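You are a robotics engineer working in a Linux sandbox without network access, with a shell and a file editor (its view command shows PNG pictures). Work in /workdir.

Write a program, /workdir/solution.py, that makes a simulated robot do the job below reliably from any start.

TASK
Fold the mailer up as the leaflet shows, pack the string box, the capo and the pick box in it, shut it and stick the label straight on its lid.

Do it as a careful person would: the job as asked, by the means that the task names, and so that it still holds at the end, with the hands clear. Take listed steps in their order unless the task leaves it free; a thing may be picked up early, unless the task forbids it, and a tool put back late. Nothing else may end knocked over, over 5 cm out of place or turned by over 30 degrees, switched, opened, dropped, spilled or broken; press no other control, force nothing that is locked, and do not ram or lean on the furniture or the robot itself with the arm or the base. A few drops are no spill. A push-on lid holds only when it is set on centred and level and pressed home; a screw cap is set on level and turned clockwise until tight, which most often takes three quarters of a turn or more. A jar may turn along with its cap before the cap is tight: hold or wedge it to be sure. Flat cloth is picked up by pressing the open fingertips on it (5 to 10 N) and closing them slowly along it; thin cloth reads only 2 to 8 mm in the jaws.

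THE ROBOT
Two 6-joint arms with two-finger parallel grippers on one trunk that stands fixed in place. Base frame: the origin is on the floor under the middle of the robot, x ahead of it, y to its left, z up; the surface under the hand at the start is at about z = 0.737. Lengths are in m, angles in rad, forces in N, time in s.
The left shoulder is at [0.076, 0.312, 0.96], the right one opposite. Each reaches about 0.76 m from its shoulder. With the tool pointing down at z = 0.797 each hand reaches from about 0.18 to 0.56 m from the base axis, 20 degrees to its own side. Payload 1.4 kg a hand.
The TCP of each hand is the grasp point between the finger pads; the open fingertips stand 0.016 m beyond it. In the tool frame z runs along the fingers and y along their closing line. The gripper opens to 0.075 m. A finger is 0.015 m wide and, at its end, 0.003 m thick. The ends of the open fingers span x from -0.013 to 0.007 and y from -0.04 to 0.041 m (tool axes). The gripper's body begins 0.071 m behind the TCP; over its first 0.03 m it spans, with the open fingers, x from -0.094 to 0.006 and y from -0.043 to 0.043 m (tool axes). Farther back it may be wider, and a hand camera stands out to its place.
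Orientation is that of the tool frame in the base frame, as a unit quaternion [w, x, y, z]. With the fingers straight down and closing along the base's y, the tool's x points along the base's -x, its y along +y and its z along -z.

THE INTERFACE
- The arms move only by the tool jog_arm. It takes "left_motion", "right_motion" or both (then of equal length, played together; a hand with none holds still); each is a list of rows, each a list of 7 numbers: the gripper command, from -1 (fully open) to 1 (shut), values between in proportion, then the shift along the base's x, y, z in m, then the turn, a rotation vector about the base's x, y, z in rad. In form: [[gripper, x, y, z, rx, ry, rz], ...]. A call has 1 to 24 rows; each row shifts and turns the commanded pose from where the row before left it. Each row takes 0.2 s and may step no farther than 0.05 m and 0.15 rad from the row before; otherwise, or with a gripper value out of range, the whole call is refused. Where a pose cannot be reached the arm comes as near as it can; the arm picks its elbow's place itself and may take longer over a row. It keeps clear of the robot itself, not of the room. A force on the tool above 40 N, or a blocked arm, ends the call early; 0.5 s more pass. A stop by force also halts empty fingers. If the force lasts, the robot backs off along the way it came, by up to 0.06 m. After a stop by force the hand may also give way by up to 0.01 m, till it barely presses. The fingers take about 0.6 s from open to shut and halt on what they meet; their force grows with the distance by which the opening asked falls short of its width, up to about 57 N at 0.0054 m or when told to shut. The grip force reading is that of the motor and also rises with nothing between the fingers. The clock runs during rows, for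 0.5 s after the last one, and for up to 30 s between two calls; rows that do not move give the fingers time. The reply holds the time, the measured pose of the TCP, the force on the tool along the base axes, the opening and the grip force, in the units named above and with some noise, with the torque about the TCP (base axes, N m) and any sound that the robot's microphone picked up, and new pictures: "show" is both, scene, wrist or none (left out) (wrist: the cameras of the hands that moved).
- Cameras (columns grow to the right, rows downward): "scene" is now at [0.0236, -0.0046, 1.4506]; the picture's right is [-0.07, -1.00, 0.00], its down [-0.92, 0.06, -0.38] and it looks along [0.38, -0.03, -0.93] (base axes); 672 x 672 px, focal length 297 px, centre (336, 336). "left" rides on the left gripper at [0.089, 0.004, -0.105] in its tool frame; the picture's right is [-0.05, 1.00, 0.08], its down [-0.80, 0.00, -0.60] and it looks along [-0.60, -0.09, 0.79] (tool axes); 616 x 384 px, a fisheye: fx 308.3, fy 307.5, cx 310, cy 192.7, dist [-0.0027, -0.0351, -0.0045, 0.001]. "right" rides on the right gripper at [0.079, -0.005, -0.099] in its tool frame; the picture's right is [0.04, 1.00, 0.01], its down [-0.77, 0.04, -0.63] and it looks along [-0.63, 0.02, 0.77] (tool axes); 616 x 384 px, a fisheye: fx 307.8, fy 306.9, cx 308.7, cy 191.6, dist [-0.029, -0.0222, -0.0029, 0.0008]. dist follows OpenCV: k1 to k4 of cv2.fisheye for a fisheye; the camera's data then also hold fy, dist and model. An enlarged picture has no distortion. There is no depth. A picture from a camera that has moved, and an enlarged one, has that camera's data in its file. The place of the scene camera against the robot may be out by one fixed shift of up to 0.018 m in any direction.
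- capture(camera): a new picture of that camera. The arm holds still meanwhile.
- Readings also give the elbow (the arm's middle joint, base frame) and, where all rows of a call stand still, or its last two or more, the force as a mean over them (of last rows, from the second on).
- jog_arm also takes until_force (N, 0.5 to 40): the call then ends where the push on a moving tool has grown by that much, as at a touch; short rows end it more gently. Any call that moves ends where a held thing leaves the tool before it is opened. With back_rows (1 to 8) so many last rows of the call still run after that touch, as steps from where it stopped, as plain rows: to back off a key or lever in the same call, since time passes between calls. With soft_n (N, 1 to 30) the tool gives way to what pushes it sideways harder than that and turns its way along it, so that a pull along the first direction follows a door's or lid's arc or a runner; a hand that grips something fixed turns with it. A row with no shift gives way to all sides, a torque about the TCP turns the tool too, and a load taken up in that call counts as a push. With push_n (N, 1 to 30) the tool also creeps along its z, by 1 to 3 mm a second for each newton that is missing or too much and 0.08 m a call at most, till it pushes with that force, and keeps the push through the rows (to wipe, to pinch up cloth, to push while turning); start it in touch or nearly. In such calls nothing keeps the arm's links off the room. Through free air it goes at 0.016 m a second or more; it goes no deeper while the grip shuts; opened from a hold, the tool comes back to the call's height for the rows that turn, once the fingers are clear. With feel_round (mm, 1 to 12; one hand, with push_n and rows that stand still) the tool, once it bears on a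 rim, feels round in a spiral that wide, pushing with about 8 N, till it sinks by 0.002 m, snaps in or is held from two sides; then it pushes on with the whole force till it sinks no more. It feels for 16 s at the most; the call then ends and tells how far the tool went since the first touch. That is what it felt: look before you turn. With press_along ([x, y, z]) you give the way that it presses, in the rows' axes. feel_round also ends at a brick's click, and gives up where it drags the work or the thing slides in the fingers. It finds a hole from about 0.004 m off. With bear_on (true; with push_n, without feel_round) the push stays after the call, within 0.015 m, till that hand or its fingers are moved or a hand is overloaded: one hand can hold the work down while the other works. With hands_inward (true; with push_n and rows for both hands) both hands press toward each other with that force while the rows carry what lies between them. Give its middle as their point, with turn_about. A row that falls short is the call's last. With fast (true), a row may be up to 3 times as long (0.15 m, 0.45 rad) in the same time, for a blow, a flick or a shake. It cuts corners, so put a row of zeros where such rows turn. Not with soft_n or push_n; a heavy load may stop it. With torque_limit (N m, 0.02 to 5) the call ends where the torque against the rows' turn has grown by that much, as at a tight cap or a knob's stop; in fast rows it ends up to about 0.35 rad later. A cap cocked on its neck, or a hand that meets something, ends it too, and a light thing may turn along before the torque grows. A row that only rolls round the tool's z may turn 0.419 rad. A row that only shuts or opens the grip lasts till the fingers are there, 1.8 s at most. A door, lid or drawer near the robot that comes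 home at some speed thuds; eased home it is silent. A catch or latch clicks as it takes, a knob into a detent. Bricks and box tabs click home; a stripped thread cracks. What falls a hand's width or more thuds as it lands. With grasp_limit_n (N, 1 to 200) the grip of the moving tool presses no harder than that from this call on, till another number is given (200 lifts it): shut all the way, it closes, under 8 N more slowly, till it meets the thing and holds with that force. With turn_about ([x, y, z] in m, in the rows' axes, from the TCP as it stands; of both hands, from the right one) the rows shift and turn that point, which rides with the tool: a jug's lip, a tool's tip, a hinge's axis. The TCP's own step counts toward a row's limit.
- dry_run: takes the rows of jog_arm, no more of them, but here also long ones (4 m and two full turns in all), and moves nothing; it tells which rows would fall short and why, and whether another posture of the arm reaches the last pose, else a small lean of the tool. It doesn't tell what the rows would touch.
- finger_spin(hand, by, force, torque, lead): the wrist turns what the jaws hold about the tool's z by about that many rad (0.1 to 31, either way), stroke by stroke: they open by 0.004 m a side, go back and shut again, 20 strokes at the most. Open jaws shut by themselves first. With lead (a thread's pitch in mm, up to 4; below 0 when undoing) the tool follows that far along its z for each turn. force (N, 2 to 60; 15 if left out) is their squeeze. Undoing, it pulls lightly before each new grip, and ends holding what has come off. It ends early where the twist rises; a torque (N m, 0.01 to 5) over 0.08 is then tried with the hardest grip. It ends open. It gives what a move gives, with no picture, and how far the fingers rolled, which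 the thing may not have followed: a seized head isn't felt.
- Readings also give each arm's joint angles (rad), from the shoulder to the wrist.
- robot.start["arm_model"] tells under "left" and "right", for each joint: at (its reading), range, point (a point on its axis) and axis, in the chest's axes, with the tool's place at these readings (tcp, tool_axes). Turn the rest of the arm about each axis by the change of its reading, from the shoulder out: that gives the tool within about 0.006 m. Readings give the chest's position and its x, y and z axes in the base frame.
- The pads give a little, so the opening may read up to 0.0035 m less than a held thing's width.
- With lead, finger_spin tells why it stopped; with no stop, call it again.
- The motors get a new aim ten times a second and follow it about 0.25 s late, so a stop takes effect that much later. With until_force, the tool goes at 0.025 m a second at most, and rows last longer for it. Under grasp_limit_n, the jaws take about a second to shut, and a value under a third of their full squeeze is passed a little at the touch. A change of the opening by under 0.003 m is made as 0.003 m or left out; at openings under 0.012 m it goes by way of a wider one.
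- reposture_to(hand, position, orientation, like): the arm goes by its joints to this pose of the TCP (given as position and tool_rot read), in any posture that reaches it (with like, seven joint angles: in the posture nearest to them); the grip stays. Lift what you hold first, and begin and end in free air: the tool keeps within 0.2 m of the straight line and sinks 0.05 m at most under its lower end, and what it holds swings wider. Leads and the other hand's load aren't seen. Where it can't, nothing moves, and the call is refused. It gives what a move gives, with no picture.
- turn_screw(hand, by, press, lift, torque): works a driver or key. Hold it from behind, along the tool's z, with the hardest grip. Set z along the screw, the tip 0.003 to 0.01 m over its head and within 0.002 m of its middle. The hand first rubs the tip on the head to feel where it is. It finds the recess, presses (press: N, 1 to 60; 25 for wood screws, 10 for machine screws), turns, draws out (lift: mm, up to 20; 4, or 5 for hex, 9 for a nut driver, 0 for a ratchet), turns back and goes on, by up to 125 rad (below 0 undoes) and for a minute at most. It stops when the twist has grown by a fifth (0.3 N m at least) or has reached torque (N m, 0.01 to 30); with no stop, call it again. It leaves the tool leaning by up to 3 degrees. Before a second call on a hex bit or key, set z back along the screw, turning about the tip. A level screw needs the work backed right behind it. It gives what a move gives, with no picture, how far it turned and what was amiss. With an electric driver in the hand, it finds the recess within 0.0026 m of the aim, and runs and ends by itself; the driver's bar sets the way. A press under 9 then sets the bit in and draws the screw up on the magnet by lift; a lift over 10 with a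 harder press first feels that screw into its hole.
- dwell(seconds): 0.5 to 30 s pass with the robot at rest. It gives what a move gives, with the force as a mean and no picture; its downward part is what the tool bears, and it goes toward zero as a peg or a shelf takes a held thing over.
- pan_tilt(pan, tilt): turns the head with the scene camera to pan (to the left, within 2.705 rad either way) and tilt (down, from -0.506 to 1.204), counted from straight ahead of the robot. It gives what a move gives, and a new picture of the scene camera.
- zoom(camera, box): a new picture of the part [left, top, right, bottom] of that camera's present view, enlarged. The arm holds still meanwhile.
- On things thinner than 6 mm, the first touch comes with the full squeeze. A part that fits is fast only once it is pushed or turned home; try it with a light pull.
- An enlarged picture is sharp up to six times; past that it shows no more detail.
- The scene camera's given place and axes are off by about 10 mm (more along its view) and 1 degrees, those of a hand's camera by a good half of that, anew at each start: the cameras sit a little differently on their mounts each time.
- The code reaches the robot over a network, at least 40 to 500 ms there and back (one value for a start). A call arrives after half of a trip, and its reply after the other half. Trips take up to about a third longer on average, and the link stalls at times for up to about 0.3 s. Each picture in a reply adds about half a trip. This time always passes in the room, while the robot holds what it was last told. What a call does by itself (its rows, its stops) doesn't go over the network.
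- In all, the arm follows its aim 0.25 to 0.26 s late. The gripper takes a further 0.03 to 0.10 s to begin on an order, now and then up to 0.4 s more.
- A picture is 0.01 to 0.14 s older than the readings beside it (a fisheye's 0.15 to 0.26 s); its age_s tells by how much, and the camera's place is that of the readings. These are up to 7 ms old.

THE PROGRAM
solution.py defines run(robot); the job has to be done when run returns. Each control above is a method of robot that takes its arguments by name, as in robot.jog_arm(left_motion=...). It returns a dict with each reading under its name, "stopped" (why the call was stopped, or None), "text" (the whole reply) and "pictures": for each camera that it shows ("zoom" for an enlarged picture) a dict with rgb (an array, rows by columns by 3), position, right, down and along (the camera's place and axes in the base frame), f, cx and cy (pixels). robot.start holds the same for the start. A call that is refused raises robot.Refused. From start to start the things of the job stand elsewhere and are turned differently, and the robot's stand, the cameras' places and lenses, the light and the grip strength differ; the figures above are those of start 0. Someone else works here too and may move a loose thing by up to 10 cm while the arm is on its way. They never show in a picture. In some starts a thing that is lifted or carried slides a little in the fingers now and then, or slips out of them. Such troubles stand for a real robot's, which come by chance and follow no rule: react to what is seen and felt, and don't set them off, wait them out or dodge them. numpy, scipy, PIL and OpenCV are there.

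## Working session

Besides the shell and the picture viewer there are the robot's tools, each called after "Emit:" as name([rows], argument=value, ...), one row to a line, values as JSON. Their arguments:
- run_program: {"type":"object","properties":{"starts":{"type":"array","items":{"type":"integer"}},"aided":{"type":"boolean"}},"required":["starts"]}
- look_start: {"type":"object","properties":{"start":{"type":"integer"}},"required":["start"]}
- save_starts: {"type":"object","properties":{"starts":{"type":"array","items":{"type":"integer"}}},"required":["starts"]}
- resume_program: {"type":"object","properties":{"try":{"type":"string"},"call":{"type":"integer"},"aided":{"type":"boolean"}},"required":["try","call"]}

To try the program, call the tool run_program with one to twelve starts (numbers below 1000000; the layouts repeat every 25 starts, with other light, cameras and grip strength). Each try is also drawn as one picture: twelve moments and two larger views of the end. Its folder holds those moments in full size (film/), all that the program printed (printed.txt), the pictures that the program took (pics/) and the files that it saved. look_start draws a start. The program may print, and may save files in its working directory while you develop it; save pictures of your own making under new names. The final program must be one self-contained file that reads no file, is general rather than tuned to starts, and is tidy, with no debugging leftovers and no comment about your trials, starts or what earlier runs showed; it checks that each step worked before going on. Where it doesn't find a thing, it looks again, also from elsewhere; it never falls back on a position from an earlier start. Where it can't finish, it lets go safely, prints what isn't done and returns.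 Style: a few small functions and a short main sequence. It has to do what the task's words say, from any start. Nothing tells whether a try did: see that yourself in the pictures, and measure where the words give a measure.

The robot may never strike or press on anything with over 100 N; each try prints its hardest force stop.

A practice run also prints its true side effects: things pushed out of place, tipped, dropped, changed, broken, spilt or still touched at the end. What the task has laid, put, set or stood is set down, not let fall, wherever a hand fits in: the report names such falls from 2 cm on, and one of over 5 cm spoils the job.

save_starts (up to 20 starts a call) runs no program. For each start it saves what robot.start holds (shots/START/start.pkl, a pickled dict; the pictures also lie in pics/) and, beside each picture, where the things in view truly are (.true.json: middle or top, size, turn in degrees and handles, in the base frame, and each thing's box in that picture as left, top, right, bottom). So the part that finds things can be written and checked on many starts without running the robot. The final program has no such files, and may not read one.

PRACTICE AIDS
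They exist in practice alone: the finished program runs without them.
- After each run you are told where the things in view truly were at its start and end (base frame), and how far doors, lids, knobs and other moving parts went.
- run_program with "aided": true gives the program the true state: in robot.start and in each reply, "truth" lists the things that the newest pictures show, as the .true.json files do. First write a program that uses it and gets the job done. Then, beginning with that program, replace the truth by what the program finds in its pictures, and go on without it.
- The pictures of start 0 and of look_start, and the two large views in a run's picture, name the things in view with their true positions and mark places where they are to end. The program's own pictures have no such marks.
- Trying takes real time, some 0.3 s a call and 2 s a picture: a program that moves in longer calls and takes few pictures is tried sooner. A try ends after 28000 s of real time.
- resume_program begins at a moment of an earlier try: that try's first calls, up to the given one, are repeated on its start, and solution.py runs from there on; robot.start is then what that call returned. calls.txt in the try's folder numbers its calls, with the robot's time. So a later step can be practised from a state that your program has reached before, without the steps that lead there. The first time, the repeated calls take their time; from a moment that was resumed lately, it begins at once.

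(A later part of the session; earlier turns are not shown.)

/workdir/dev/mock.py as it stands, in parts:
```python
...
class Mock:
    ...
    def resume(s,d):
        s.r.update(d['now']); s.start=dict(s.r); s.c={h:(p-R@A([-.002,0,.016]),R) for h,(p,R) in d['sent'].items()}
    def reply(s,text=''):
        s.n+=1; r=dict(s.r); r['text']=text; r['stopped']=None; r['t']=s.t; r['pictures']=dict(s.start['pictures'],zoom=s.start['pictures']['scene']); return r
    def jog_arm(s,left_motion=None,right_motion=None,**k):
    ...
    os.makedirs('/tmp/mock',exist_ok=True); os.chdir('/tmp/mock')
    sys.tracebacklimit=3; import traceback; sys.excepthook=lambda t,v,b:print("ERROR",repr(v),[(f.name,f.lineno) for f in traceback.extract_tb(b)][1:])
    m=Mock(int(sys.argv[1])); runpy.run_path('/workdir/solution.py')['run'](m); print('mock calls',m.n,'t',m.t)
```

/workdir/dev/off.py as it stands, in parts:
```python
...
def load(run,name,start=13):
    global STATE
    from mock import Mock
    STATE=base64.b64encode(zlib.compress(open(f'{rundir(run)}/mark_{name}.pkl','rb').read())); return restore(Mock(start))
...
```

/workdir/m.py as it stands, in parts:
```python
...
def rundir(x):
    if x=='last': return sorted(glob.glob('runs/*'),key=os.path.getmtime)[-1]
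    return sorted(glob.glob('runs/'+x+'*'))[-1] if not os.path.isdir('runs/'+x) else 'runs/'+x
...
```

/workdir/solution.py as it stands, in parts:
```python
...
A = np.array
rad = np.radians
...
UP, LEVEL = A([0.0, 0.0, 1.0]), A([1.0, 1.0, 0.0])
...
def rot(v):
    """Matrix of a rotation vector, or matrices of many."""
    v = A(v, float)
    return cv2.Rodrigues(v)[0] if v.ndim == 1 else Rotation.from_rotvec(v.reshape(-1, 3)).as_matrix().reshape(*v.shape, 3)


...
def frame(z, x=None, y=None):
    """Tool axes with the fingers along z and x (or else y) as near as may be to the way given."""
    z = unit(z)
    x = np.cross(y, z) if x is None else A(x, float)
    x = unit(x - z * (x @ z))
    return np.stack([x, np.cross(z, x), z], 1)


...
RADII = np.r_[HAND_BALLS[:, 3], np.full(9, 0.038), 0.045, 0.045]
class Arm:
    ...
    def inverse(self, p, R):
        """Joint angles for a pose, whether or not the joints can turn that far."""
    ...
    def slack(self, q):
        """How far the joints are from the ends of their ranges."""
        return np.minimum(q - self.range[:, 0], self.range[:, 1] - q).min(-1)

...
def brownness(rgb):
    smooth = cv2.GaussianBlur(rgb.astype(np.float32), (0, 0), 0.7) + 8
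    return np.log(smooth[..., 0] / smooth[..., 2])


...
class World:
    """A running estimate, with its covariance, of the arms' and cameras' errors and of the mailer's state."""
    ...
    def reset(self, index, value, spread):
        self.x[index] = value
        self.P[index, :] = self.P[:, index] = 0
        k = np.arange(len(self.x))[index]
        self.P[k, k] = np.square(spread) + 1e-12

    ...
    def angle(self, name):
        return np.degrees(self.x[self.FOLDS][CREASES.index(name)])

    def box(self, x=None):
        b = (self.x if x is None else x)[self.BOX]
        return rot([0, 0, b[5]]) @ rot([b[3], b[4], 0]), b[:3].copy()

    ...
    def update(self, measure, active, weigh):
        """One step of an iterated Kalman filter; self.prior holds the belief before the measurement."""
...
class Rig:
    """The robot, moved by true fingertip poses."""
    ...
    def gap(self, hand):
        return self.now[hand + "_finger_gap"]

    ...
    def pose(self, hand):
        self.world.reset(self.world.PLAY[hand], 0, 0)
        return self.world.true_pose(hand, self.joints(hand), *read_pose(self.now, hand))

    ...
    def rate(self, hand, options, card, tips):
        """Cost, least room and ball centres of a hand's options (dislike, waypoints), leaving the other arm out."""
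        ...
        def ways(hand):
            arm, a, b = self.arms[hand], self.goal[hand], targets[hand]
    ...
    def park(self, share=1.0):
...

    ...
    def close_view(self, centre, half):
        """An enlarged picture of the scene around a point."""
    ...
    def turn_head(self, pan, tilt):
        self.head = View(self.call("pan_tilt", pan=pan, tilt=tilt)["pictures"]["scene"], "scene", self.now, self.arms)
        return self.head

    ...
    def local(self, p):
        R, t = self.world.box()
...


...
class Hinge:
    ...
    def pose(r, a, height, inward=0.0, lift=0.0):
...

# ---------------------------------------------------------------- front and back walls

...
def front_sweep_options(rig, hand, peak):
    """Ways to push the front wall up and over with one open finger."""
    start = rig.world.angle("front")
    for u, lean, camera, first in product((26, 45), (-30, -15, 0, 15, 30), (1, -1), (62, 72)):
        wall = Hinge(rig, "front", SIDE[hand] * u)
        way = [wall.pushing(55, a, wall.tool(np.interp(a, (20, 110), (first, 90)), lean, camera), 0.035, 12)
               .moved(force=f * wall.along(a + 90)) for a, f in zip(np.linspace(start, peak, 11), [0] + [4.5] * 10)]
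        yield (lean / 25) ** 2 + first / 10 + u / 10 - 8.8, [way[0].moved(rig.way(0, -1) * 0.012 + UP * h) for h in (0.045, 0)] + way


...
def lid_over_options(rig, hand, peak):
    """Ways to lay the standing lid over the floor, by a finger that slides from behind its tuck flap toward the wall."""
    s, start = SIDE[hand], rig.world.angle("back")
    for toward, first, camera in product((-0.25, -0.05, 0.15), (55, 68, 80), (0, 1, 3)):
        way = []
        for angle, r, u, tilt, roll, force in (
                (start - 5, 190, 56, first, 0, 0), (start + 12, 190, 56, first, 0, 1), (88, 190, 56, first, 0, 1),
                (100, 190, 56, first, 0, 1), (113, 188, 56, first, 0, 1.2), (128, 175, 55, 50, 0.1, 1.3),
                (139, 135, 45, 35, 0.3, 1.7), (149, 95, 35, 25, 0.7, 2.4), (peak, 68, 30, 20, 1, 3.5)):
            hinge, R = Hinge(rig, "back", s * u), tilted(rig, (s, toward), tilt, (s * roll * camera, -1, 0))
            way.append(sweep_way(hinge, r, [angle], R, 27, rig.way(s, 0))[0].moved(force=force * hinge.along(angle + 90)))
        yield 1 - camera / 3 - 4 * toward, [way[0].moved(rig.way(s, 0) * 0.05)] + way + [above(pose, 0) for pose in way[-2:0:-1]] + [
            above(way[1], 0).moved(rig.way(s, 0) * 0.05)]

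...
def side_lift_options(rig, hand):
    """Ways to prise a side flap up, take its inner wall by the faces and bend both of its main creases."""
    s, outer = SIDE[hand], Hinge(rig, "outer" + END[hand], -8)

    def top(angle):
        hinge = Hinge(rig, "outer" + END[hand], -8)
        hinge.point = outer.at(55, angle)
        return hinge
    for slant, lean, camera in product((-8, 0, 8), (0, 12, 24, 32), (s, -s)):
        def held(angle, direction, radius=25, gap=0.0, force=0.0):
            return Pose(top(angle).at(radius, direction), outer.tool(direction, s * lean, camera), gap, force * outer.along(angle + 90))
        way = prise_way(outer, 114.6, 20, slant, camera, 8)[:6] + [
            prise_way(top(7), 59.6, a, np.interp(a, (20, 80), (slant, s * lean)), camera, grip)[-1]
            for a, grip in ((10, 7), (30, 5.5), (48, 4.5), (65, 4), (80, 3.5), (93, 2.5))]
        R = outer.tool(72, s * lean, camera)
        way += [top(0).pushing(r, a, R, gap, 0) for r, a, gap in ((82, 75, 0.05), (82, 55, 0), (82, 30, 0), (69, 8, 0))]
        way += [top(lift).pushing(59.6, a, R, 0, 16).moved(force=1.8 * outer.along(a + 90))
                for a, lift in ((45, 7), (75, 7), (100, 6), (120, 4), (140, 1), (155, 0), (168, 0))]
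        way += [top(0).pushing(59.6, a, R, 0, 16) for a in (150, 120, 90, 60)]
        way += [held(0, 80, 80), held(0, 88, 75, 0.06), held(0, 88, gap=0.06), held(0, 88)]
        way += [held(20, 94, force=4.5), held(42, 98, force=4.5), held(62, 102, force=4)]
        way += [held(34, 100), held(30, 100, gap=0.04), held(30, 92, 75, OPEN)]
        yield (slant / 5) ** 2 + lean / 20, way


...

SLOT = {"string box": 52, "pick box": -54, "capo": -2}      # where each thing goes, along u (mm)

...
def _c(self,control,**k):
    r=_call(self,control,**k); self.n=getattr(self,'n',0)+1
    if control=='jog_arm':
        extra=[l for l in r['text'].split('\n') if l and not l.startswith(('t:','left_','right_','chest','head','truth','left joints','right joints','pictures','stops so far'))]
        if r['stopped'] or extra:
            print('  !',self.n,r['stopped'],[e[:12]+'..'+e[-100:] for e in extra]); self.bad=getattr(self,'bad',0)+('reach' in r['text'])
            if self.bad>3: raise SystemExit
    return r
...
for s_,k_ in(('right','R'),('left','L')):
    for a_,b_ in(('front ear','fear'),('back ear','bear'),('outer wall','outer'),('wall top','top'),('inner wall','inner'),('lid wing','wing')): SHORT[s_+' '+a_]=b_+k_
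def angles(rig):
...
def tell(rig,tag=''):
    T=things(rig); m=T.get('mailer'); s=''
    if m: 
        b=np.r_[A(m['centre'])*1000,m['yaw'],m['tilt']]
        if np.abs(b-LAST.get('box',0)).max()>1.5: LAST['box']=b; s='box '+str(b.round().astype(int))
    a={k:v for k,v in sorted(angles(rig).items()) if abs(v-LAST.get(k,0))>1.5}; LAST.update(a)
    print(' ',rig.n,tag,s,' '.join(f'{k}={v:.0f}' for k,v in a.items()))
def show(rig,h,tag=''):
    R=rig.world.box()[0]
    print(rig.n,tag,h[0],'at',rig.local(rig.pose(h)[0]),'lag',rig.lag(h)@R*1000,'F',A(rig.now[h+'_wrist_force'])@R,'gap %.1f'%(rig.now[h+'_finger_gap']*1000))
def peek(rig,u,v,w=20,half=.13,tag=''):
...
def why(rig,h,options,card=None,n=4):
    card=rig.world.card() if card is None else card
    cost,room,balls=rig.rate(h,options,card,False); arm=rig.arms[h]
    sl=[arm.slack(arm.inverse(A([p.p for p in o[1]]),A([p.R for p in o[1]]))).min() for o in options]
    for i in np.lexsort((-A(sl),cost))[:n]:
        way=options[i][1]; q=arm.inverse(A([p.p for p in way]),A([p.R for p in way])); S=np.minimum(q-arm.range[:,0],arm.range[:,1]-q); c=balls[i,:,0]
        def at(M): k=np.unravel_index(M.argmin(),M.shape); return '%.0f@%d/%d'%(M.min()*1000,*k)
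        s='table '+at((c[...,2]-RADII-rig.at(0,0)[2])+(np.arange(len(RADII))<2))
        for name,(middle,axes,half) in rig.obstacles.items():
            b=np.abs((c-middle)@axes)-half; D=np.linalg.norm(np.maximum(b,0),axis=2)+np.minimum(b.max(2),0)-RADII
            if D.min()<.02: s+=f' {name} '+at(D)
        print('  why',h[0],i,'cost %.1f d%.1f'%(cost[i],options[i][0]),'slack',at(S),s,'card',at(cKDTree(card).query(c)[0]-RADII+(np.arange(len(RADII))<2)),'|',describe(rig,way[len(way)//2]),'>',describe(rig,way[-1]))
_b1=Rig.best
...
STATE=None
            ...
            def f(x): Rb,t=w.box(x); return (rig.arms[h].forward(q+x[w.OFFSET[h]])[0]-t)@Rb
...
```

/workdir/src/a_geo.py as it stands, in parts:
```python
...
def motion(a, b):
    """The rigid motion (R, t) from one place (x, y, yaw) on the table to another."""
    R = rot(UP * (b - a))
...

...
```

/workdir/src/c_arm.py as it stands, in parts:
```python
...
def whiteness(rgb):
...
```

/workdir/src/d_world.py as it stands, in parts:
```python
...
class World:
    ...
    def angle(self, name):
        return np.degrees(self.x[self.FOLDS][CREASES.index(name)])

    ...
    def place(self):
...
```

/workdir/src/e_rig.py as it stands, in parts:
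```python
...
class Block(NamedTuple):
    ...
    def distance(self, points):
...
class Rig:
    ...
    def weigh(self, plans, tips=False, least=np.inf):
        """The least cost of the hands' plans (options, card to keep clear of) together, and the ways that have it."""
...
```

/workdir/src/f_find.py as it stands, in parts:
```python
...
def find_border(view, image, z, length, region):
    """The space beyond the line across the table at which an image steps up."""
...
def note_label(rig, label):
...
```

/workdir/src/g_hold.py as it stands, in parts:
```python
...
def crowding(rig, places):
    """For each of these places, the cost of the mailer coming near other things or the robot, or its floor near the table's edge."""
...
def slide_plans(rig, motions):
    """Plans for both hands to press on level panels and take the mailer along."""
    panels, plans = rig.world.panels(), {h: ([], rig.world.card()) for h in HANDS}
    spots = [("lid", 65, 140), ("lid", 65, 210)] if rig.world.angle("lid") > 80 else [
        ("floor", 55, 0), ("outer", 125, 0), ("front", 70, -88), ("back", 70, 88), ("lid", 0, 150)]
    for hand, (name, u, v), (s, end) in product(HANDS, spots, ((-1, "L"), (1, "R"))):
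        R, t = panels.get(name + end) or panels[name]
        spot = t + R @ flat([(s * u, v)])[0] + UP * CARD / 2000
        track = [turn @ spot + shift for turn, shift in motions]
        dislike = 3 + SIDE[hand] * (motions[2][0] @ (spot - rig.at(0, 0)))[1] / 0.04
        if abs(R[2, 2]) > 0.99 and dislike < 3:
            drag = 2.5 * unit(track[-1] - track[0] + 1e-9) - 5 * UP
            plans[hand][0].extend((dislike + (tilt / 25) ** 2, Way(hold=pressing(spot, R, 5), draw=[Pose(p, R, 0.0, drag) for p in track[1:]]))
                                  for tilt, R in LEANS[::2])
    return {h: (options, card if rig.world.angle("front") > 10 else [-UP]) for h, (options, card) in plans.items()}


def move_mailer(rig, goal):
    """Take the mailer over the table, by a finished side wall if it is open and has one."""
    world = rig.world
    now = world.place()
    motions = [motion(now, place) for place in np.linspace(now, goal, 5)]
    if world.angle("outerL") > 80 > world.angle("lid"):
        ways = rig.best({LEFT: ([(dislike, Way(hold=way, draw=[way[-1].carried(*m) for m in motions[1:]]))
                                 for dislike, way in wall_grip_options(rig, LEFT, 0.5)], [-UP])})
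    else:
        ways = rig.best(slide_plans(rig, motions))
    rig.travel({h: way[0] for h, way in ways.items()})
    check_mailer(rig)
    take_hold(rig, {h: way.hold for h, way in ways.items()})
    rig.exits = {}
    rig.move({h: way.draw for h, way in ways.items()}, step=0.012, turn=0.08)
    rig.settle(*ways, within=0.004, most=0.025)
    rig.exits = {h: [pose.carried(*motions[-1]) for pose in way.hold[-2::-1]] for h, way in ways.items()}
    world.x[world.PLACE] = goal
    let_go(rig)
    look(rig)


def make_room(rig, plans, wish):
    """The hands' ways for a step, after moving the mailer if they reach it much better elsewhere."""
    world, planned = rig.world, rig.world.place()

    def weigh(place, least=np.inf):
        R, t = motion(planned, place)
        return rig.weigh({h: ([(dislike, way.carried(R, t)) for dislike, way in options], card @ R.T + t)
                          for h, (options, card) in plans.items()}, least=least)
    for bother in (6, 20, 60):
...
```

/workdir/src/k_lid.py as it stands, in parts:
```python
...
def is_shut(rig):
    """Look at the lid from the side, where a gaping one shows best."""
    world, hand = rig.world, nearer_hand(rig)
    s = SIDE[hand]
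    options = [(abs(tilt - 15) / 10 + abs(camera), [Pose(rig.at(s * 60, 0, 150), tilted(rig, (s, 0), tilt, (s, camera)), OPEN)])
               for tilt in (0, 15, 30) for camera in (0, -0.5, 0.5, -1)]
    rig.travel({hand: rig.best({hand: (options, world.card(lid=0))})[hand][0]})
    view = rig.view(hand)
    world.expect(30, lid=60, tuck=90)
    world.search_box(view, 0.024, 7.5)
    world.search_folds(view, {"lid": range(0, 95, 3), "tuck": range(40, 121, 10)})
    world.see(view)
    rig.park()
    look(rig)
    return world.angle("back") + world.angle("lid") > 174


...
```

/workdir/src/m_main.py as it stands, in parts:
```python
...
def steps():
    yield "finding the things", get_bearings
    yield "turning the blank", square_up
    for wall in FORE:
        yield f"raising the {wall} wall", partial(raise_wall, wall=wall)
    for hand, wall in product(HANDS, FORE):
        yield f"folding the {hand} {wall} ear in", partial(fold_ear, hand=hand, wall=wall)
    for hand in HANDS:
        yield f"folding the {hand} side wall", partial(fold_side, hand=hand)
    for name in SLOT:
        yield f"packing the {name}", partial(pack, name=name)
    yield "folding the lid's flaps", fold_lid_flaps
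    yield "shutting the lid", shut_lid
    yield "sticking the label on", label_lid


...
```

```bash
cd /workdir && mkdir -p old && mv dev/x*.py dev/e?.py dev/cal?.py dev/old_lid.py old/ && cp dev/dbg.py old/dbg_old.py && cat > dev/dbg.py <<'E'
# ---- development helpers
import pickle,base64,zlib,time,builtins,traceback,io
np.set_printoptions(suppress=True,precision=1,linewidth=170)
RIG=[None]
def MOCK(rig=None): return type((rig or RIG[0]).robot).__name__=='Mock'
def print(*a,**k):
    r=RIG[0]; a=(getattr(r,'n',0),)+a
    if r is None or MOCK(r): builtins.print(*a,**k)
    else:
        with open('trace.txt','a') as f: builtins.print(*a,file=f,**k)
def wrap(owner,name):
    def deco(f):
        old=getattr(owner,name) if owner else globals()[name]
        def new(*a,**k): return f(old,*a,**k)
        if owner: setattr(owner,name,new)
        else: globals()[name]=new
    return deco
TRUTH={}
@wrap(Rig,'call')
def _(old,self,control,**k):
    RIG[0]=self; self.now.pop('truth',None); r=old(self,control,**k); self.n=getattr(self,'n',0)+1
    if control in('zoom','capture','pan_tilt'):
        t=r.get('truth') or []; TRUTH.update({x['name']:x for x in (t['things'] if isinstance(t,dict) else t)})
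    if control in('jog_arm','dwell'):
        extra=[l for l in r['text'].split('\n') if l and not l.startswith(('t:','left_','right_','chest','head','truth','left joints','right joints','pictures','stops so far'))]
        if r['stopped'] or extra: print('  !',(r['stopped'] or '')[:90],[e[:100] for e in extra if 'stopped' not in e[:12].lower()])
    return r
class PK(pickle.Pickler):
    def persistent_id(s,o):
        if isinstance(o,(Pose,Block)): return (type(o).__name__,tuple(o))
        if isinstance(o,(Arm,World)): return (type(o).__name__,{k:v for k,v in vars(o).items() if k!='prior'})
        if isinstance(o,View): return ('View',dict(vars(o),rgb=o.rgb.shape,cues={},hands=None,marks=None))
class UP_(pickle.Unpickler):
    def persistent_load(s,i):
        c=globals()[i[0]]
        if isinstance(i[1],tuple): return c(*i[1])
        o=c.__new__(c); vars(o).update(i[1])
        if c is View: o.rgb=np.zeros(o.rgb,np.uint8)
        return o
def mark(rig,name=None):
    if MOCK(rig) and name is None: return
    d={k:v for k,v in vars(rig).items() if k!='robot'}; d['now']={k:v for k,v in rig.now.items() if k not in('pictures','truth')}; d['TRUTH']=TRUTH
    with open(f'mark_{name or rig.n}.pkl','wb') as f: PK(f).dump(d)
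def restore(robot):
    d=UP_(io.BytesIO(zlib.decompress(base64.b64decode(STATE)))).load(); TRUTH.update(d.pop('TRUTH'))
    if type(robot).__name__=="Mock": robot.resume(d)
    rig=RIG[0]=Rig.__new__(Rig); rig.robot=robot; vars(rig).update(d); rig.now.update(robot.start); rig.world.arms=rig.arms; return rig
SHORT={'front wall':'front','back wall':'back','lid':'lid','tuck flap':'tuck'}
for s_,k_ in(('right','R'),('left','L')):
    for a_,b_ in(('front ear','fear'),('back ear','bear'),('outer wall','outer'),('wall top','top'),('inner wall','inner'),('lid wing','wing')): SHORT[s_+' '+a_]=b_+k_
def angles(): return {SHORT[n[7:]]:t['now'] for n,t in TRUTH.items() if n.startswith('mailer') and 'now' in t}
LAST={}
def box_error(rig):
    m=TRUTH.get('mailer')
    if not m: return ''
    e=rig.world.place()-[*m['centre'][:2],rad(m['yaw'])]; e=A([e[0]*1000,e[1]*1000,(np.degrees(e[2])+180)%360-180])
    return 'err %s'%e.round().astype(int)+(' TILT %s'%m['tilt'] if m['tilt']>1 else '')
def tell(rig,tag='',est=True):
    a=angles(); ch={k:v for k,v in sorted(a.items()) if abs(v-LAST.get(k,0))>1.5 or est and abs(v-rig.world.angle(k))>6}; LAST.update(ch); p=rig.world.place()
    print(' ',tag,'(%.3f %.3f %.0f)'%(p[0],p[1],np.degrees(p[2])),box_error(rig),' '.join(f'{k}={v:.0f}'+(f'~{rig.world.angle(k):.0f}' if est and abs(v-rig.world.angle(k))>2 else '') for k,v in ch.items()))
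def overlay(rig,view,name):
    im=view.rgb.copy(); uv,good=view.marks
    for q,g in zip(uv,good): cv2.circle(im,(int(round(q[0])),int(round(q[1]))),1,(0,255,0) if g else (255,0,0),-1)
    cv2.imwrite(f'ov_{rig.n:03d}_{name}.jpg',im[...,::-1])
def peek(rig,u=0,v=20,w=30,half=.2,tag='peek'):
    if not MOCK(rig): rig.close_view(rig.at(u,v,w),half); tell(rig,tag,False)
def show(rig,h,tag=''):
    R=rig.world.box()[0]
    print(tag,h[0],'at',rig.local(rig.pose(h)[0]).round().astype(int),'e',((rig.goal[h].p-rig.pose(h)[0])@R*1000).round().astype(int),'F',(A(rig.now[h+'_wrist_force'])@R).round().astype(int),'trim',(rig.trim[h]@R*1000).round().astype(int),'gap %.1f'%(rig.gap(h)*1000))
def describe(rig,P):
    R=rig.world.box()[0].T@P.R; b=-R[:,2]
    return f"{rig.local(P.p).round().astype(int)} t{np.degrees(np.arccos(min(b[2],1))):.0f}@{np.degrees(np.arctan2(b[1],b[0])):.0f} c@{np.degrees(np.arctan2(R[1,0],R[0,0])):.0f}"
def why(rig,h,options,card=None,n=2):
    card=rig.world.card() if card is None else card
    cost,balls=rig.rate(h,options,card,False); arm=rig.arms[h]
    sl=[arm.slack(arm.inverse(A([p.p for p in o[1]]),A([p.R for p in o[1]]))).min() for o in options]
    for i in np.lexsort((-A(sl),cost))[:n]:
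        way=options[i][1]; q=arm.inverse(A([p.p for p in way]),A([p.R for p in way])); S=np.minimum(q-arm.range[:,0],arm.range[:,1]-q); c=balls[i,:,0]
        def at(M): k=np.unravel_index(M.argmin(),M.shape); return '%.0f@%d/%d'%(M.min()*1000,*k)
        s='table '+at((c[...,2]-RADII-rig.at(0,0)[2])+(np.arange(len(RADII))<2))
        for name,b in rig.obstacles.items():
            D=b.distance(c)-RADII
            if D.min()<.02: s+=f' {name} '+at(D)
        print('   why',h[0],i,'cost %.1f d%.1f'%(cost[i],options[i][0]),'slack',at(S),s,'card',at(cKDTree(card).query(c)[0]-RADII+(np.arange(len(RADII))<2)),'|',describe(rig,way[len(way)//2]))
COST=[0]
@wrap(Rig,'weigh')
def _(old,self,plans,tips=False,least=np.inf):
    r=old(self,plans,tips,least)
    if least==np.inf: COST[:]=r[0],plans
    return r
def explain(rig,plans,ways):
    for h,(o,c) in plans.items(): why(rig,h,[x for x in o if x[1] is ways[h]] if ways else o,c)
@wrap(Rig,'best')
def _(old,self,plans,tips=False):
    try: w=old(self,plans,tips)
    except Trouble: print('  no plan','travel' if tips else ''); explain(self,plans,None); raise
    if not tips or COST[0]>25: print('  best %.0f'%COST[0],'travel' if tips else ' | '.join(h[0]+describe(self,w[h][0]) for h in w))
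    if COST[0]>25: explain(self,plans,w)
    return w
@wrap(None,'make_room')
def _(old,rig,plans,wish):
    t=time.process_time()
    try: w=old(rig,plans,wish)
    except Trouble: print('  no room'); explain(rig,plans,None); raise
    R,tt=motion(rig.world.place(),rig.world.place())
    c=rig.weigh({h:([(0,w[h])],[-UP]) for h in w})[0]
    print('  plan %.0f %.0fs'%(c,time.process_time()-t),' | '.join(h[0]+describe(rig,w[h][0]) for h in plans))
    if c>15: explain(rig,{h:([(0,w[h])],None) for h in w},None)
    return w
@wrap(None,'move_mailer')
def _(old,rig,goal):
    print('  MOVE to (%.3f %.3f %.0f)'%(*goal[:2],np.degrees(goal[2])),'crowd',crowding(rig,np.linspace(rig.world.place(),goal,5))); old(rig,goal)
@wrap(World,'see')
def _(old,self,view,*a,**k):
    rig=RIG[0]
    if rig is not None and MOCK(rig) and not hasattr(rig,'offline'): return True
    p=self.place(); r=old(self,view,*a,**k); d=self.place()-p
    if rig is None or MOCK(rig): return r
    overlay(rig,view,view.name[0])
    if not r or view.share<.7 or np.linalg.norm(d[:2])>.0025 or abs(d[2])>.02: print('   see',view.name,'%.2f'%view.share,'n',len(view.marks[0]),(d*[1000,1000,57.3]).round(1),box_error(rig))
    return r
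@wrap(None,'look')
def _(old,rig,*a):
    if MOCK(rig) and not hasattr(rig,'offline'): return
    try: old(rig,*a)
    finally: tell(rig,'look')
@wrap(None,'persist')
def _(old,rig,what,step,*a):
    def st(n):
        mark(rig); print('-',what,n,'t=%.0f'%rig.now['t']); step(n)
    return old(rig,what,st,*a)
@wrap(None,'locate')
def _(old,rig,name,near):
    if MOCK(rig) and not hasattr(rig,'offline'): rig.park(); return rig.obstacles[name]
    b=old(rig,name,near); t=TRUTH.get(name)
    if t:
        e=(b.middle-t['centre'])*1000; dy=(np.degrees(np.arctan2(b.axes[1,0],b.axes[0,0]))-t['yaw']-90*(name=='label')+90)%180-90
        if np.linalg.norm(e)>4 or abs(dy)>2.5 or t['tilt']>2: print('  locate',name,'err',e,'%.1f'%dy,'tilt',t['tilt'])
    return b
_pose,_gap,_heard=Rig.pose,Rig.gap,Rig.heard
Rig.pose=lambda s,h: (s.goal[h].p.copy(),s.goal[h].R) if MOCK(s) else _pose(s,h)
Rig.gap=lambda s,h: max(s.goal[h].gap,.04 if s.stage.startswith('pack') else .0022) if MOCK(s) else _gap(s,h)
Rig.heard=lambda s,n: 1 if MOCK(s) else _heard(s,n)
def true_block(t,turn=0): return Block(A(t['centre']),rot(UP*rad((t['yaw']+turn+90)%180-90)),A(t['size'])[[1,0,2] if turn else [0,1,2]]/2)
def mock_bearings(rig):
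    global find_item
    T={t['name']:t for t in rig.robot.start['truth']}; m=T['mailer']; w=rig.world; rig.turn_head(0,1.15)
    w.x[w.BOX]=[*m['centre'][:2],m['centre'][2]-.0014,0,0,rad(m['yaw'])]; w.reset(slice(None),w.x,0); middle=rig.at(0,0)
    for n in ITEMS: rig.obstacles[n]=true_block(T[n])
    note_label(rig,true_block(T['label'],90))
    rig.obstacles['tray']=true_block(T['spares tray']) if 'spares tray' in T else Block(rig.obstacles['capo'].middle*LEVEL+middle*UP,frame(UP,x=rig.obstacles['pick box'].middle-rig.obstacles['string box'].middle),A([.143,.085,.005]))
    view,y=rig.head,middle[1]
    rig.table=find_border(view,-brownness(view.rgb),middle[2],0.8,(0.17,middle[0]-0.05,y-0.01,y+0.01))
    rig.obstacles["leaflet"]=find_border(view,whiteness(view.rgb),middle[2],0.36,(middle[0]+0.2,middle[0]+0.5,y-0.2,y+0.2))
    find_item=lambda name,*a: rig.obstacles[name]; World.search_box=World.search_folds=lambda *a: None
    rig.park()
def drive(robot,last=None,first=None):
    rig=RIG[0]=restore(robot) if STATE else Rig(robot); todo=list(steps()); names=[n for n,_ in todo]
    todo=todo[names.index(first or getattr(rig,'stage',names[0])):]; t0=time.time(); ok='ok'
    try:
        for name,step in todo:
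            rig.stage=name; rig.n=getattr(rig,'n',0); mark(rig)
            (mock_bearings if MOCK(rig) and step is get_bearings else step)(rig)
            if step is get_bearings: tell(rig,'bearings'); print('  table',(rig.table.middle-rig.table.axes[:,0]*.5)*1000,'leaflet',(rig.obstacles['leaflet'].middle-rig.obstacles['leaflet'].axes[:,0]*.5)*1000)
            if MOCK(rig): mark(rig,name.replace(' ','_'))
            if last and last in name: break
    except Exception as e:
        ok='FAILED '+name+': '+repr(e); print('ERROR',ok,[(f.name,f.lineno) for f in traceback.extract_tb(e.__traceback__) if f.name not in('new','_')][1:])
    if not MOCK(rig): mark(rig)
    print('END',ok,'t=%.0f real %.0f cpu %.0f'%(rig.now['t'],time.time()-t0,time.process_time()))
    return rig
E
cat > dev/all.py <<'E'
def run(robot): drive(robot)
E
cat > mk.py <<'E'
#!/usr/bin/env python3
# mk.py EXP [RUN MARK]: build solution.py from src + dev/dbg.py + dev/EXP.py (+ embedded state)
import sys,glob,os,zlib,base64
from m import rundir
s=''.join(open(f).read().rstrip()+'\n\n\n' for f in sorted(glob.glob('src/*.py')))
if sys.argv[1]=='final': s=s.rstrip()+'\n'
else:
    s+=open('dev/dbg.py').read()+'\n'
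    if len(sys.argv)>2:
        d=rundir(sys.argv[2]) if sys.argv[2]!='mock' else '/tmp/mock'; b=open(f'{d}/mark_{sys.argv[3]}.pkl','rb').read()
        s+='STATE=%r\n'%base64.b64encode(zlib.compress(b)); print('resume',os.path.basename(d),'call',sys.argv[3])
    else: s+='STATE=None\n'
    s+=open(f'dev/{sys.argv[1]}.py').read()
open('solution.py','w').write(s); compile(s,'s','exec')
E
cat > mo <<'E'
#!/bin/sh
./mk.py "$@" && python3 dev/mock.py ${S:-13}
E
cat m.py; time ./mo all
```

```text
import sys,glob,os,re
from PIL import Image,ImageDraw
# usage: m.py RUN(or 'last') width cols pattern...   (pattern: glob on pic names, or index range a-b)
def rundir(x):
    if x=='last': return sorted(glob.glob('runs/*'),key=os.path.getmtime)[-1]
    return sorted(glob.glob('runs/'+x+'*'))[-1] if not os.path.isdir('runs/'+x) else 'runs/'+x
if __name__=='__main__':
    d=rundir(sys.argv[1]); w=int(sys.argv[2]); cols=int(sys.argv[3]); fs=[]
    for p in sys.argv[4:]:
        if '/' in p: fs+=sorted(glob.glob(d+'/'+p))
        elif re.match(r'^\d+-\d+(:\w+)?$',p):
            r,*k=p.split(':'); a,b=map(int,r.split('-')); fs+=[f for f in sorted(glob.glob(d+'/pics/*'+(k[0] if k else '')+'.png')) if a<=int(os.path.basename(f).split('_')[0])<=b]
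        else: fs+=sorted(glob.glob(d+'/pics/'+p+'*.png'))
    ims=[Image.open(f).convert('RGB') for f in fs]
    ims=[i.resize((w,int(i.height*w/i.width)),Image.LANCZOS) for i in ims]
    rows=[ims[i:i+cols] for i in range(0,len(ims),cols)]
    H=sum(max(i.height for i in r) for r in rows); M=Image.new('RGB',(w*min(cols,len(ims)),H)); y=0;k=0
    for r in rows:
        for j,i in enumerate(r):
            ImageDraw.Draw(i).text((3,3),os.path.basename(fs[k])[:-4],fill=(255,255,0)); M.paste(i,(j*w,y));k+=1
        y+=max(i.height for i in r)
    M.save('/tmp/a.png'); print(d,len(fs),M.size)
2   bearings (0.399 0.083 -89) err [0 0 0] 
2   table [235.   75.  749.6] leaflet [ 635.  -115.   749.6]
2 - raising the front wall 0 t=4
2 ERROR FAILED raising the front wall: TypeError("can't multiply sequence by non-int of type 'numpy.bool'") [('raise_wall', 1503)]
2 END FAILED raising the front wall: TypeError("can't multiply sequence by non-int of type 'numpy.bool'") t=4 real 1 cpu 1
mock calls 2 t 4.1
real	0m1.435s
user	0m1.475s
sys	0m0.076s
```

```bash
cd /workdir && sed -i 's/return np.degrees(self.x\[self.FOLDS\]\[CREASES.index(name)\])/return float(np.degrees(self.x[self.FOLDS][CREASES.index(name)]))/' src/d_world.py && sed -i "s/if f.name not in('new','_')\]\[1:\]/if f.name not in('new','_','st')][1:]/" dev/dbg.py && sed -i 's/sys.tracebacklimit=3; //' dev/mock.py && time ./mo all
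```

```text
2   bearings (0.399 0.083 -89) err [0 0 0] 
2   table [235.   75.  749.6] leaflet [ 635.  -115.   749.6]
2 - raising the front wall 0 t=4
2   MOVE to (0.390 0.080 -106) crowd [8.6 7.5 5.7 3.6 1.5]
2   best -0 l[-125    0   21] t0@-180 c@-151 | r[125   0  21] t0@-180 c@-91
11   plan 5 7s l[-134  -82   25] t6@-180 c@-90 | r[ 20 -48  21] t15@-1 c@-120
33 - raising the front wall 1 t=63
33   plan 0 1s l[ -23 -106   56] t23@-131 c@-5 | r[40 10 21] t30@46 c@-71
60 - raising the back wall 0 t=96
60   MOVE to (0.360 0.040 -86) crowd [1.5 0.9 0.2 0.  0. ]
60   best 1 l[-70  88  21] t0@-180 c@-74 | r[125   0  21] t0@-180 c@-134
69   MOVE to (0.430 0.060 -66) crowd [0. 0. 0. 0. 0.]
69   best -0 l[-125    0   21] t0@-180 c@-94 | r[125   0  21] t0@-180 c@-94
79   plan 0 6s l[-134   82   25] t6@180 c@-90 | r[20 48 21] t15@-74 c@-135
104 - raising the back wall 1 t=177
104   plan 1 2s l[-160  194   47] t54@-174 c@-86 | r[  0 -15  21] t30@-114 c@-177
118 - raising the back wall 2 t=204
118   plan 0 0s l[-106  201  132] t55@171 c@-96 | r[186   0  21] t15@-54 c@-85
134 - folding the left front ear in 0 t=241
134   plan 0 0s l[-153  -82   61] t25@180 c@154 | r[40  0 21] t30@-54 c@-117
147 - folding the left back ear in 0 t=265
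147   plan 1 0s l[-153   79   61] t25@180 c@-26 | r[40  0 21] t30@-54 c@-117
160 - folding the right front ear in 0 t=288
160   plan 1 0s r[ 140 -121   57] t25@-0 c@-141 | l[-40   0  21] t30@-144 c@-144
173 - folding the right back ear in 0 t=312
173   MOVE to (0.410 0.060 -82) crowd [0. 0. 0. 0. 0.]
173   best 0 l[-125    0   21] t15@-174 c@-25 | r[125   0  21] t0@-180 c@-174
183   MOVE to (0.410 0.060 -98) crowd [0. 0. 0. 0. 0.]
183   best 0 l[-125    0   21] t15@-98 c@-8 | r[125   0  21] t15@-38 c@-128
192   plan 1 10s r[150  87  60] t25@0 c@-141 | l[-60   0  21] t30@-114 c@-114
205 - folding the left side wall 0 t=368
205   plan 0 0s l[-195   -8   25] t10@-127 c@-89 | r[40  0 21] t15@-82 c@-143
228 - folding the left side wall 1 t=418
228   plan 0 0s l[-131  -27   69] t21@-103 c@-88 | r[40  0 21] t30@-52 c@-86
250 - folding the right side wall 0 t=451
250   plan 0 0s r[195  -8  25] t10@-53 c@-91 | l[-95 -50  73] t26@-90 c@-90
273 - folding the right side wall 1 t=500
273   plan 0 0s r[131 -22  69] t13@-68 c@-91 | l[-95 -50  73] t26@-90 c@-90
295 - packing the string box 0 t=533
295   best 12 l[-279 -110   66] t25@19 c@19
308 - packing the pick box 0 t=553
308   best 12 l[-332   14   66] t25@-47 c@-47
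321 - packing the capo 0 t=572
321   best 12 l[-359  -48   66] t25@-158 c@-158
334 - folding the lid's right wing 0 t=594
334   MOVE to (0.350 -0.100 -90) crowd [0.  0.  0.  0.  1.5]
334   best 3 l[-95 -22  78] t12@-90 c@-90
343   plan 0 1s r[142  77 180] t32@8 c@-3 | l[-122  107   19] t44@171 c@-94
357 - folding the lid's left wing 0 t=642
357   MOVE to (0.350 0.120 -90) crowd [1.5 0.2 0.  0.  0. ]
357   best 3 l[-95 -22  78] t12@-90 c@-90
366   plan 2 1s l[-148   77  176] t40@174 c@-176 | r[122 107  19] t44@9 c@-86
382 - folding the lid's tuck flap 0 t=696
382   plan 1 0s l[  0  83 250] t30@171 c@3 | r[122 107  19] t44@9 c@-86
398 - shutting the lid 0 t=730
398   plan 0 0s l[ 45  93 234] t24@-169 c@178 | r[122 107  19] t44@9 c@-86
434   best 2 l[-60   0 150] t15@-180 c@-180
438 - shutting the lid 1 t=787
438   plan 0 0s l[ 45 -67  94] t16@-141 c@178 | r[122 107  19] t52@1 c@-89
476   best 2 l[-60   0 150] t15@-180 c@-180
480 ERROR FAILED shutting the lid: Trouble('shutting the lid does not work') [('shut_lid', 1817), ('persist', 1328)]
480 END FAILED shutting the lid: Trouble('shutting the lid does not work') t=846 real 38 cpu 39
mock calls 480 t 845.7999999999993
real	0m39.002s
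user	0m38.161s
sys	0m1.016s
```

```bash
cd /workdir && sed -i 's/world.expect(30, lid=60, tuck=90)/world.expect(30, lid=90, tuck=90)/' src/k_lid.py && sed -i 's|dislike = 3 + SIDE\[hand\] \* (motions\[2\]\[0\] @ (spot - rig.at(0, 0)))\[1\] / 0.04|dislike = 4 + SIDE[hand] * (motions[2][0] @ (spot - rig.at(0, 0)))[1] / 0.04|; s/0.99 and dislike < 3:/0.99 and dislike < 4:/' src/g_hold.py && ./mk.py all && cat > allmock <<'E'
#!/bin/sh
mkdir -p /tmp/ml; cp solution.py /tmp/ml/sol.py
seq ${1:-0} ${2:-24} | OMP_NUM_THREADS=1 OPENBLAS_NUM_THREADS=1 xargs -P2 -I{} sh -c 'SOL=/tmp/ml/sol.py python3 dev/mock.py {} > /tmp/ml/{}.txt 2>&1'
E
chmod +x allmock; sed -i "s|runpy.run_path('/workdir/solution.py')|runpy.run_path(os.environ.get('SOL','/workdir/solution.py'))|" dev/mock.py; time ./allmock; for i in $(seq 0 24); do echo $i $(grep -c MOVE /tmp/ml/$i.txt) $(tail -1 /tmp/ml/$i.txt); done
```

```text
0 9 mock calls 477 t 866.7
1 9 mock calls 479 t 862.0999999999998
2 8 mock calls 458 t 831.3
3 4 mock calls 426 t 763.8999999999992
4 6 mock calls 372 t 672.9000000000012
5 1 mock calls 11 t 17.700000000000003
6 4 mock calls 325 t 585.0000000000011
7 7 mock calls 449 t 807.0999999999997
8 9 mock calls 477 t 868.6999999999998
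9 5 mock calls 430 t 777.7999999999993
10 6 mock calls 450 t 830.0999999999997
11 6 mock calls 445 t 823.7999999999998
12 8 mock calls 463 t 823.6
13 8 mock calls 471 t 875.1999999999996
14 7 mock calls 372 t 652.4000000000008
15 7 mock calls 452 t 826.5999999999996
16 5 mock calls 438 t 790.1999999999994
17 8 mock calls 464 t 854.2999999999998
18 5 mock calls 437 t 784.8999999999995
19 6 mock calls 441 t 799.9999999999995
20 9 mock calls 468 t 847.1999999999995
21 1 mock calls 12 t 18.799999999999997
22 5 mock calls 358 t 627.2000000000006
23 9 mock calls 479 t 868.7
24 8 mock calls 375 t 668.4000000000005
real	6m55.620s
user	12m57.043s
sys	0m20.735s
```

```bash
cd /tmp/ml; for i in 4 5 6 14 21 22 24; do echo "== $i"; tail -8 $i.txt | head -6 | cut -c1-220; done; grep -h "ERROR" *.txt | cut -c1-100
```

```text
== 4
369    why l 2 cost inf d3.8 slack -538@9/3 table 128@9/3 card 71@9/3 | [-83  45 140] t20@-80 c@-82
369    why l 1 cost inf d2.0 slack -605@9/3 table 124@9/3 card 68@9/3 | [-83  45 140] t27@-80 c@-82
369    why r 1 cost 2.1 d0.8 slack 322@0/3 table 3@2/5 card 4@3/19 | [38 74 -2] t44@9 c@-86
369    why r 6 cost 2.5 d1.1 slack 458@0/3 table 1@2/3 card 4@2/19 | [48 74 -2] t52@1 c@-89
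369 folding the lid's left wing: there is no room for the arms to do it
372 ERROR FAILED folding the lid's flaps: Trouble("folding the lid's left wing does not work") [('fold_lid_flaps', 1761), ('fold_flap', 1752), ('persist', 1328)]
== 5
2   MOVE to (0.406 0.007 184) crowd [0. 0. 0. 0. 0.]
2   best 2 l[ 70 -88  21] t0@-180 c@81 | r[  0 150  21] t0@-180 c@21
9   !  ['left hand out of reach row 3 q [0.6 0.6 2.1 0.4 1.6 2. ] e 0.002']
9 turning the blank: an arm was stopped on its way
11   !  ['left hand out of reach row 0 q [0.6 0.6 2.1 0.4 1.6 2. ] e 0.002']
11 ERROR FAILED turning the blank: Trouble('an arm was stopped on its way') [('square_up', 1900), ('persist', 1323), ('draw_back', 1310), ('move', 755)]
== 6
322 - packing the capo 4 t=580
322   no plan 
322    why l 208 cost inf d3.0 slack -109@5/3 table 17@2/3 robot 18@2/28 tray 2@2/1 card -10@7/22 | [-182  113   83] t25@-150 c@-150
322    why l 216 cost inf d8.8 slack -109@5/3 table 13@2/3 tray -2@2/1 card -10@7/22 | [-182  113   83] t25@-150 c@-150
322 packing the capo: the arms have no room for a move
325 ERROR FAILED packing the capo: Trouble('packing the capo does not work') [('pack', 1694), ('persist', 1328)]
== 14
369    why l 2 cost inf d3.8 slack -123@9/3 table 145@1/2 card 92@9/3 | [-83  45 140] t20@-80 c@-82
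369    why l 1 cost inf d2.0 slack -277@9/3 table 144@1/2 card 90@9/3 | [-83  45 140] t27@-80 c@-82
369    why r 0 cost inf d0.1 slack 787@0/4 table 3@2/3 label -11@0/22 feeder 9@0/22 leaflet -32@0/38 card -4@3/19 | [38 74 -2] t44@1 c@-89
369    why r 4 cost inf d1.1 slack 783@0/4 table 3@2/3 label -8@0/22 feeder 11@0/22 leaflet -34@0/38 card -3@3/19 | [48 74 -2] t44@1 c@-89
369 folding the lid's left wing: there is no room for the arms to do it
372 ERROR FAILED folding the lid's flaps: Trouble("folding the lid's left wing does not work") [('fold_lid_flaps', 1761), ('fold_flap', 1752), ('persist', 1328)]
== 21
12   no plan travel
12    why l 0 cost inf d0.0 slack -35@0/2 table -4@0/2 robot 12@0/29 card -1@0/3 | [-441   60  205] t0@165 c@-82
12    why l 1 cost inf d0.0 slack -35@0/2 table -4@0/2 robot 12@0/29 card -1@0/3 | [-441   60  205] t0@165 c@-82
12    why r 0 cost 0.0 d0.0 slack 276@9/3 table 103@0/2 card 101@0/2 | [ 292 -230  195] t0@172 c@-112
12    why r 1 cost 0.0 d0.0 slack 276@9/3 table 103@0/2 card 101@0/2 | [ 292 -230  195] t0@172 c@-112
12 ERROR FAILED raising the front wall: Trouble('the arms have no room for a move') [('raise_wall', 1503), ('persist', 1324), ('let_go', 1171), ('park', 863), ('travel', 854), ('best', 838)]
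== 22
355    why l 2 cost inf d3.8 slack -505@9/3 table 138@9/3 card 84@9/3 | [-83  45 140] t20@-80 c@-82
355    why l 1 cost inf d2.0 slack -561@9/3 table 134@9/3 card 80@9/3 | [-83  45 140] t27@-80 c@-82
355    why r 0 cost inf d0.1 slack 773@0/4 table 3@2/3 label 15@2/23 room -28@0/38 card -4@3/19 | [38 74 -2] t44@1 c@-89
355    why r 4 cost inf d1.1 slack 771@0/4 table 3@2/3 room -38@0/38 card -3@3/19 | [48 74 -2] t44@1 c@-89
355 folding the lid's left wing: there is no room for the arms to do it
358 ERROR FAILED folding the lid's flaps: Trouble("folding the lid's left wing does not work") [('fold_lid_flaps', 1761), ('fold_flap', 1752), ('persist', 1328)]
== 24
363   best 0 l[-95 -45  76] t20@-90 c@-90
372   plan 2 1s l[-148   77  176] t40@174 c@-176 | r[122 107  19] t44@9 c@-86
373   !  ['left hand out of reach row 19 q [-0.1  0.6  1.3  1.4  0.9 -2. ] e 0.013']
373 folding the lid's left wing: an arm was stopped on its way
375   !  ['left hand out of reach row 0 q [-0.   0.8  1.   1.5  0.9 -1.8] e 0.009']
375 ERROR FAILED folding the lid's flaps: Trouble('an arm was stopped on its way') [('fold_lid_flaps', 1761), ('fold_flap', 1752), ('persist', 1323), ('draw_back', 1310), ('move', 755)]
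372 ERROR FAILED folding the lid's flaps: Trouble("folding the lid's left wing does not work") [('fo
12 ERROR FAILED raising the front wall: Trouble('the arms have no room for a move') [('raise_wall', 
358 ERROR FAILED folding the lid's flaps: Trouble("folding the lid's left wing does not work") [('fo
375 ERROR FAILED folding the lid's flaps: Trouble('an arm was stopped on its way') [('fold_lid_flaps
372 ERROR FAILED folding the lid's flaps: Trouble("folding the lid's left wing does not work") [('fo
11 ERROR FAILED turning the blank: Trouble('an arm was stopped on its way') [('square_up', 1900), ('
325 ERROR FAILED packing the capo: Trouble('packing the capo does not work') [('pack', 1694), ('pers
```

```bash
cd /workdir; head -12 /tmp/ml/21.txt | cut -c1-200; grep -h "leaflet \[" /tmp/ml/{0,1,2,3,4,5,6,7,8,9,10,11,12,13,14,15,16,17,18,19,20,21,22,23,24}.txt | cut -c1-80; python3 -c "
import pickle,numpy as np
s=pickle.load(open('shots/13/start.pkl','rb')); print(np.round(s['arm_model']['left']['range'],2))"
```

```text
2   bearings (0.440 0.008 -47) err [0 0 0] 
2   table [275.    0.  737.6] leaflet [790.    0.  737.6]
2 - raising the front wall 0 t=4
2   MOVE to (0.470 0.048 -68) crowd [0. 0. 0. 0. 0.]
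2   best 3 l[-70  88  21] t0@-180 c@-133 | r[ 70 -88  21] t0@-180 c@-73
10   no plan travel
10    why l 0 cost inf d0.0 slack -35@0/2 table -8@0/2 robot 11@0/29 card -0@0/5 | [-441   61  204] t0@165 c@-82
10    why l 1 cost inf d0.0 slack -35@0/2 table -8@0/2 robot 11@0/29 card -0@0/5 | [-441   61  204] t0@165 c@-82
10    why r 0 cost 0.0 d0.0 slack 276@9/3 table 33@0/2 card 31@0/2 | [ 293 -226  177] t0@172 c@-112
10    why r 1 cost 0.0 d0.0 slack 276@9/3 table 33@0/2 card 31@0/2 | [ 293 -226  177] t0@172 c@-112
10   no room
10    why l 1 cost inf d3.8 slack 579@17/2 table 7@13/5 robot -55@14/25 card 20@20/3 | [ -68 -173   50] t41@-120 c@125
2   table [ 220.  -100.   737.6] leaflet [710.   55.  737.6]
2   table [340.   40.  738.6] leaflet [850.  100.  738.6]
2   table [210.   90.  746.6] leaflet [720.  185.  746.6]
2   table [250.  140.  743.6] leaflet [940.  -10.  743.6]
2   table [ 170.  -190.   744.6] leaflet [ 700.  -220.   744.6]
2   table [315.   25.  731.6] leaflet [835.   40.  731.6]
2   table [ 305.  -120.   742.6] leaflet [ 850.  -105.   742.6]
2   table [245.   15.  734.6] leaflet [ 705.  -190.   734.6]
2   table [210.  -15.  742.6] leaflet [710.   55.  742.6]
2   table [315.   40.  735.6] leaflet [810.   75.  735.6]
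2   table [265.  -75.  747.6] leaflet [805.   35.  747.6]
2   table [205.  -85.  737.6] leaflet [755.  -45.  737.6]
2   table [195.   25.  732.6] leaflet [690.   65.  732.6]
2   table [235.   75.  749.6] leaflet [ 635.  -115.   749.6]
2   table [260.  120.  735.6] leaflet [595.  -65.  735.6]
2   table [265.   40.  747.6] leaflet [780.   45.  747.6]
2   table [265.    0.  749.6] leaflet [750.   65.  749.6]
2   table [230.  -60.  731.6] leaflet [740.   10.  731.6]
2   table [280.  -55.  739.6] leaflet [800.  -60.  739.6]
2   table [235.  110.  749.6] leaflet [735.  215.  749.6]
2   table [320.   90.  742.6] leaflet [965.   30.  742.6]
2   table [275.    0.  737.6] leaflet [790.    0.  737.6]
2   table [255.  195.  742.6] leaflet [760.  305.  742.6]
2   table [ 225.  -140.   736.6] leaflet [ 760.  -180.   736.6]
2   table [215.   60.  740.6] leaflet [ 900.  -115.   740.6]
[[-2.58  3.02]
 [-1.54  2.06]
 [ 0.    0.  ]
 [ 0.03  3.05]
 [-1.54  1.54]
 [ 0.03  3.11]
 [-2.06  2.06]]
```

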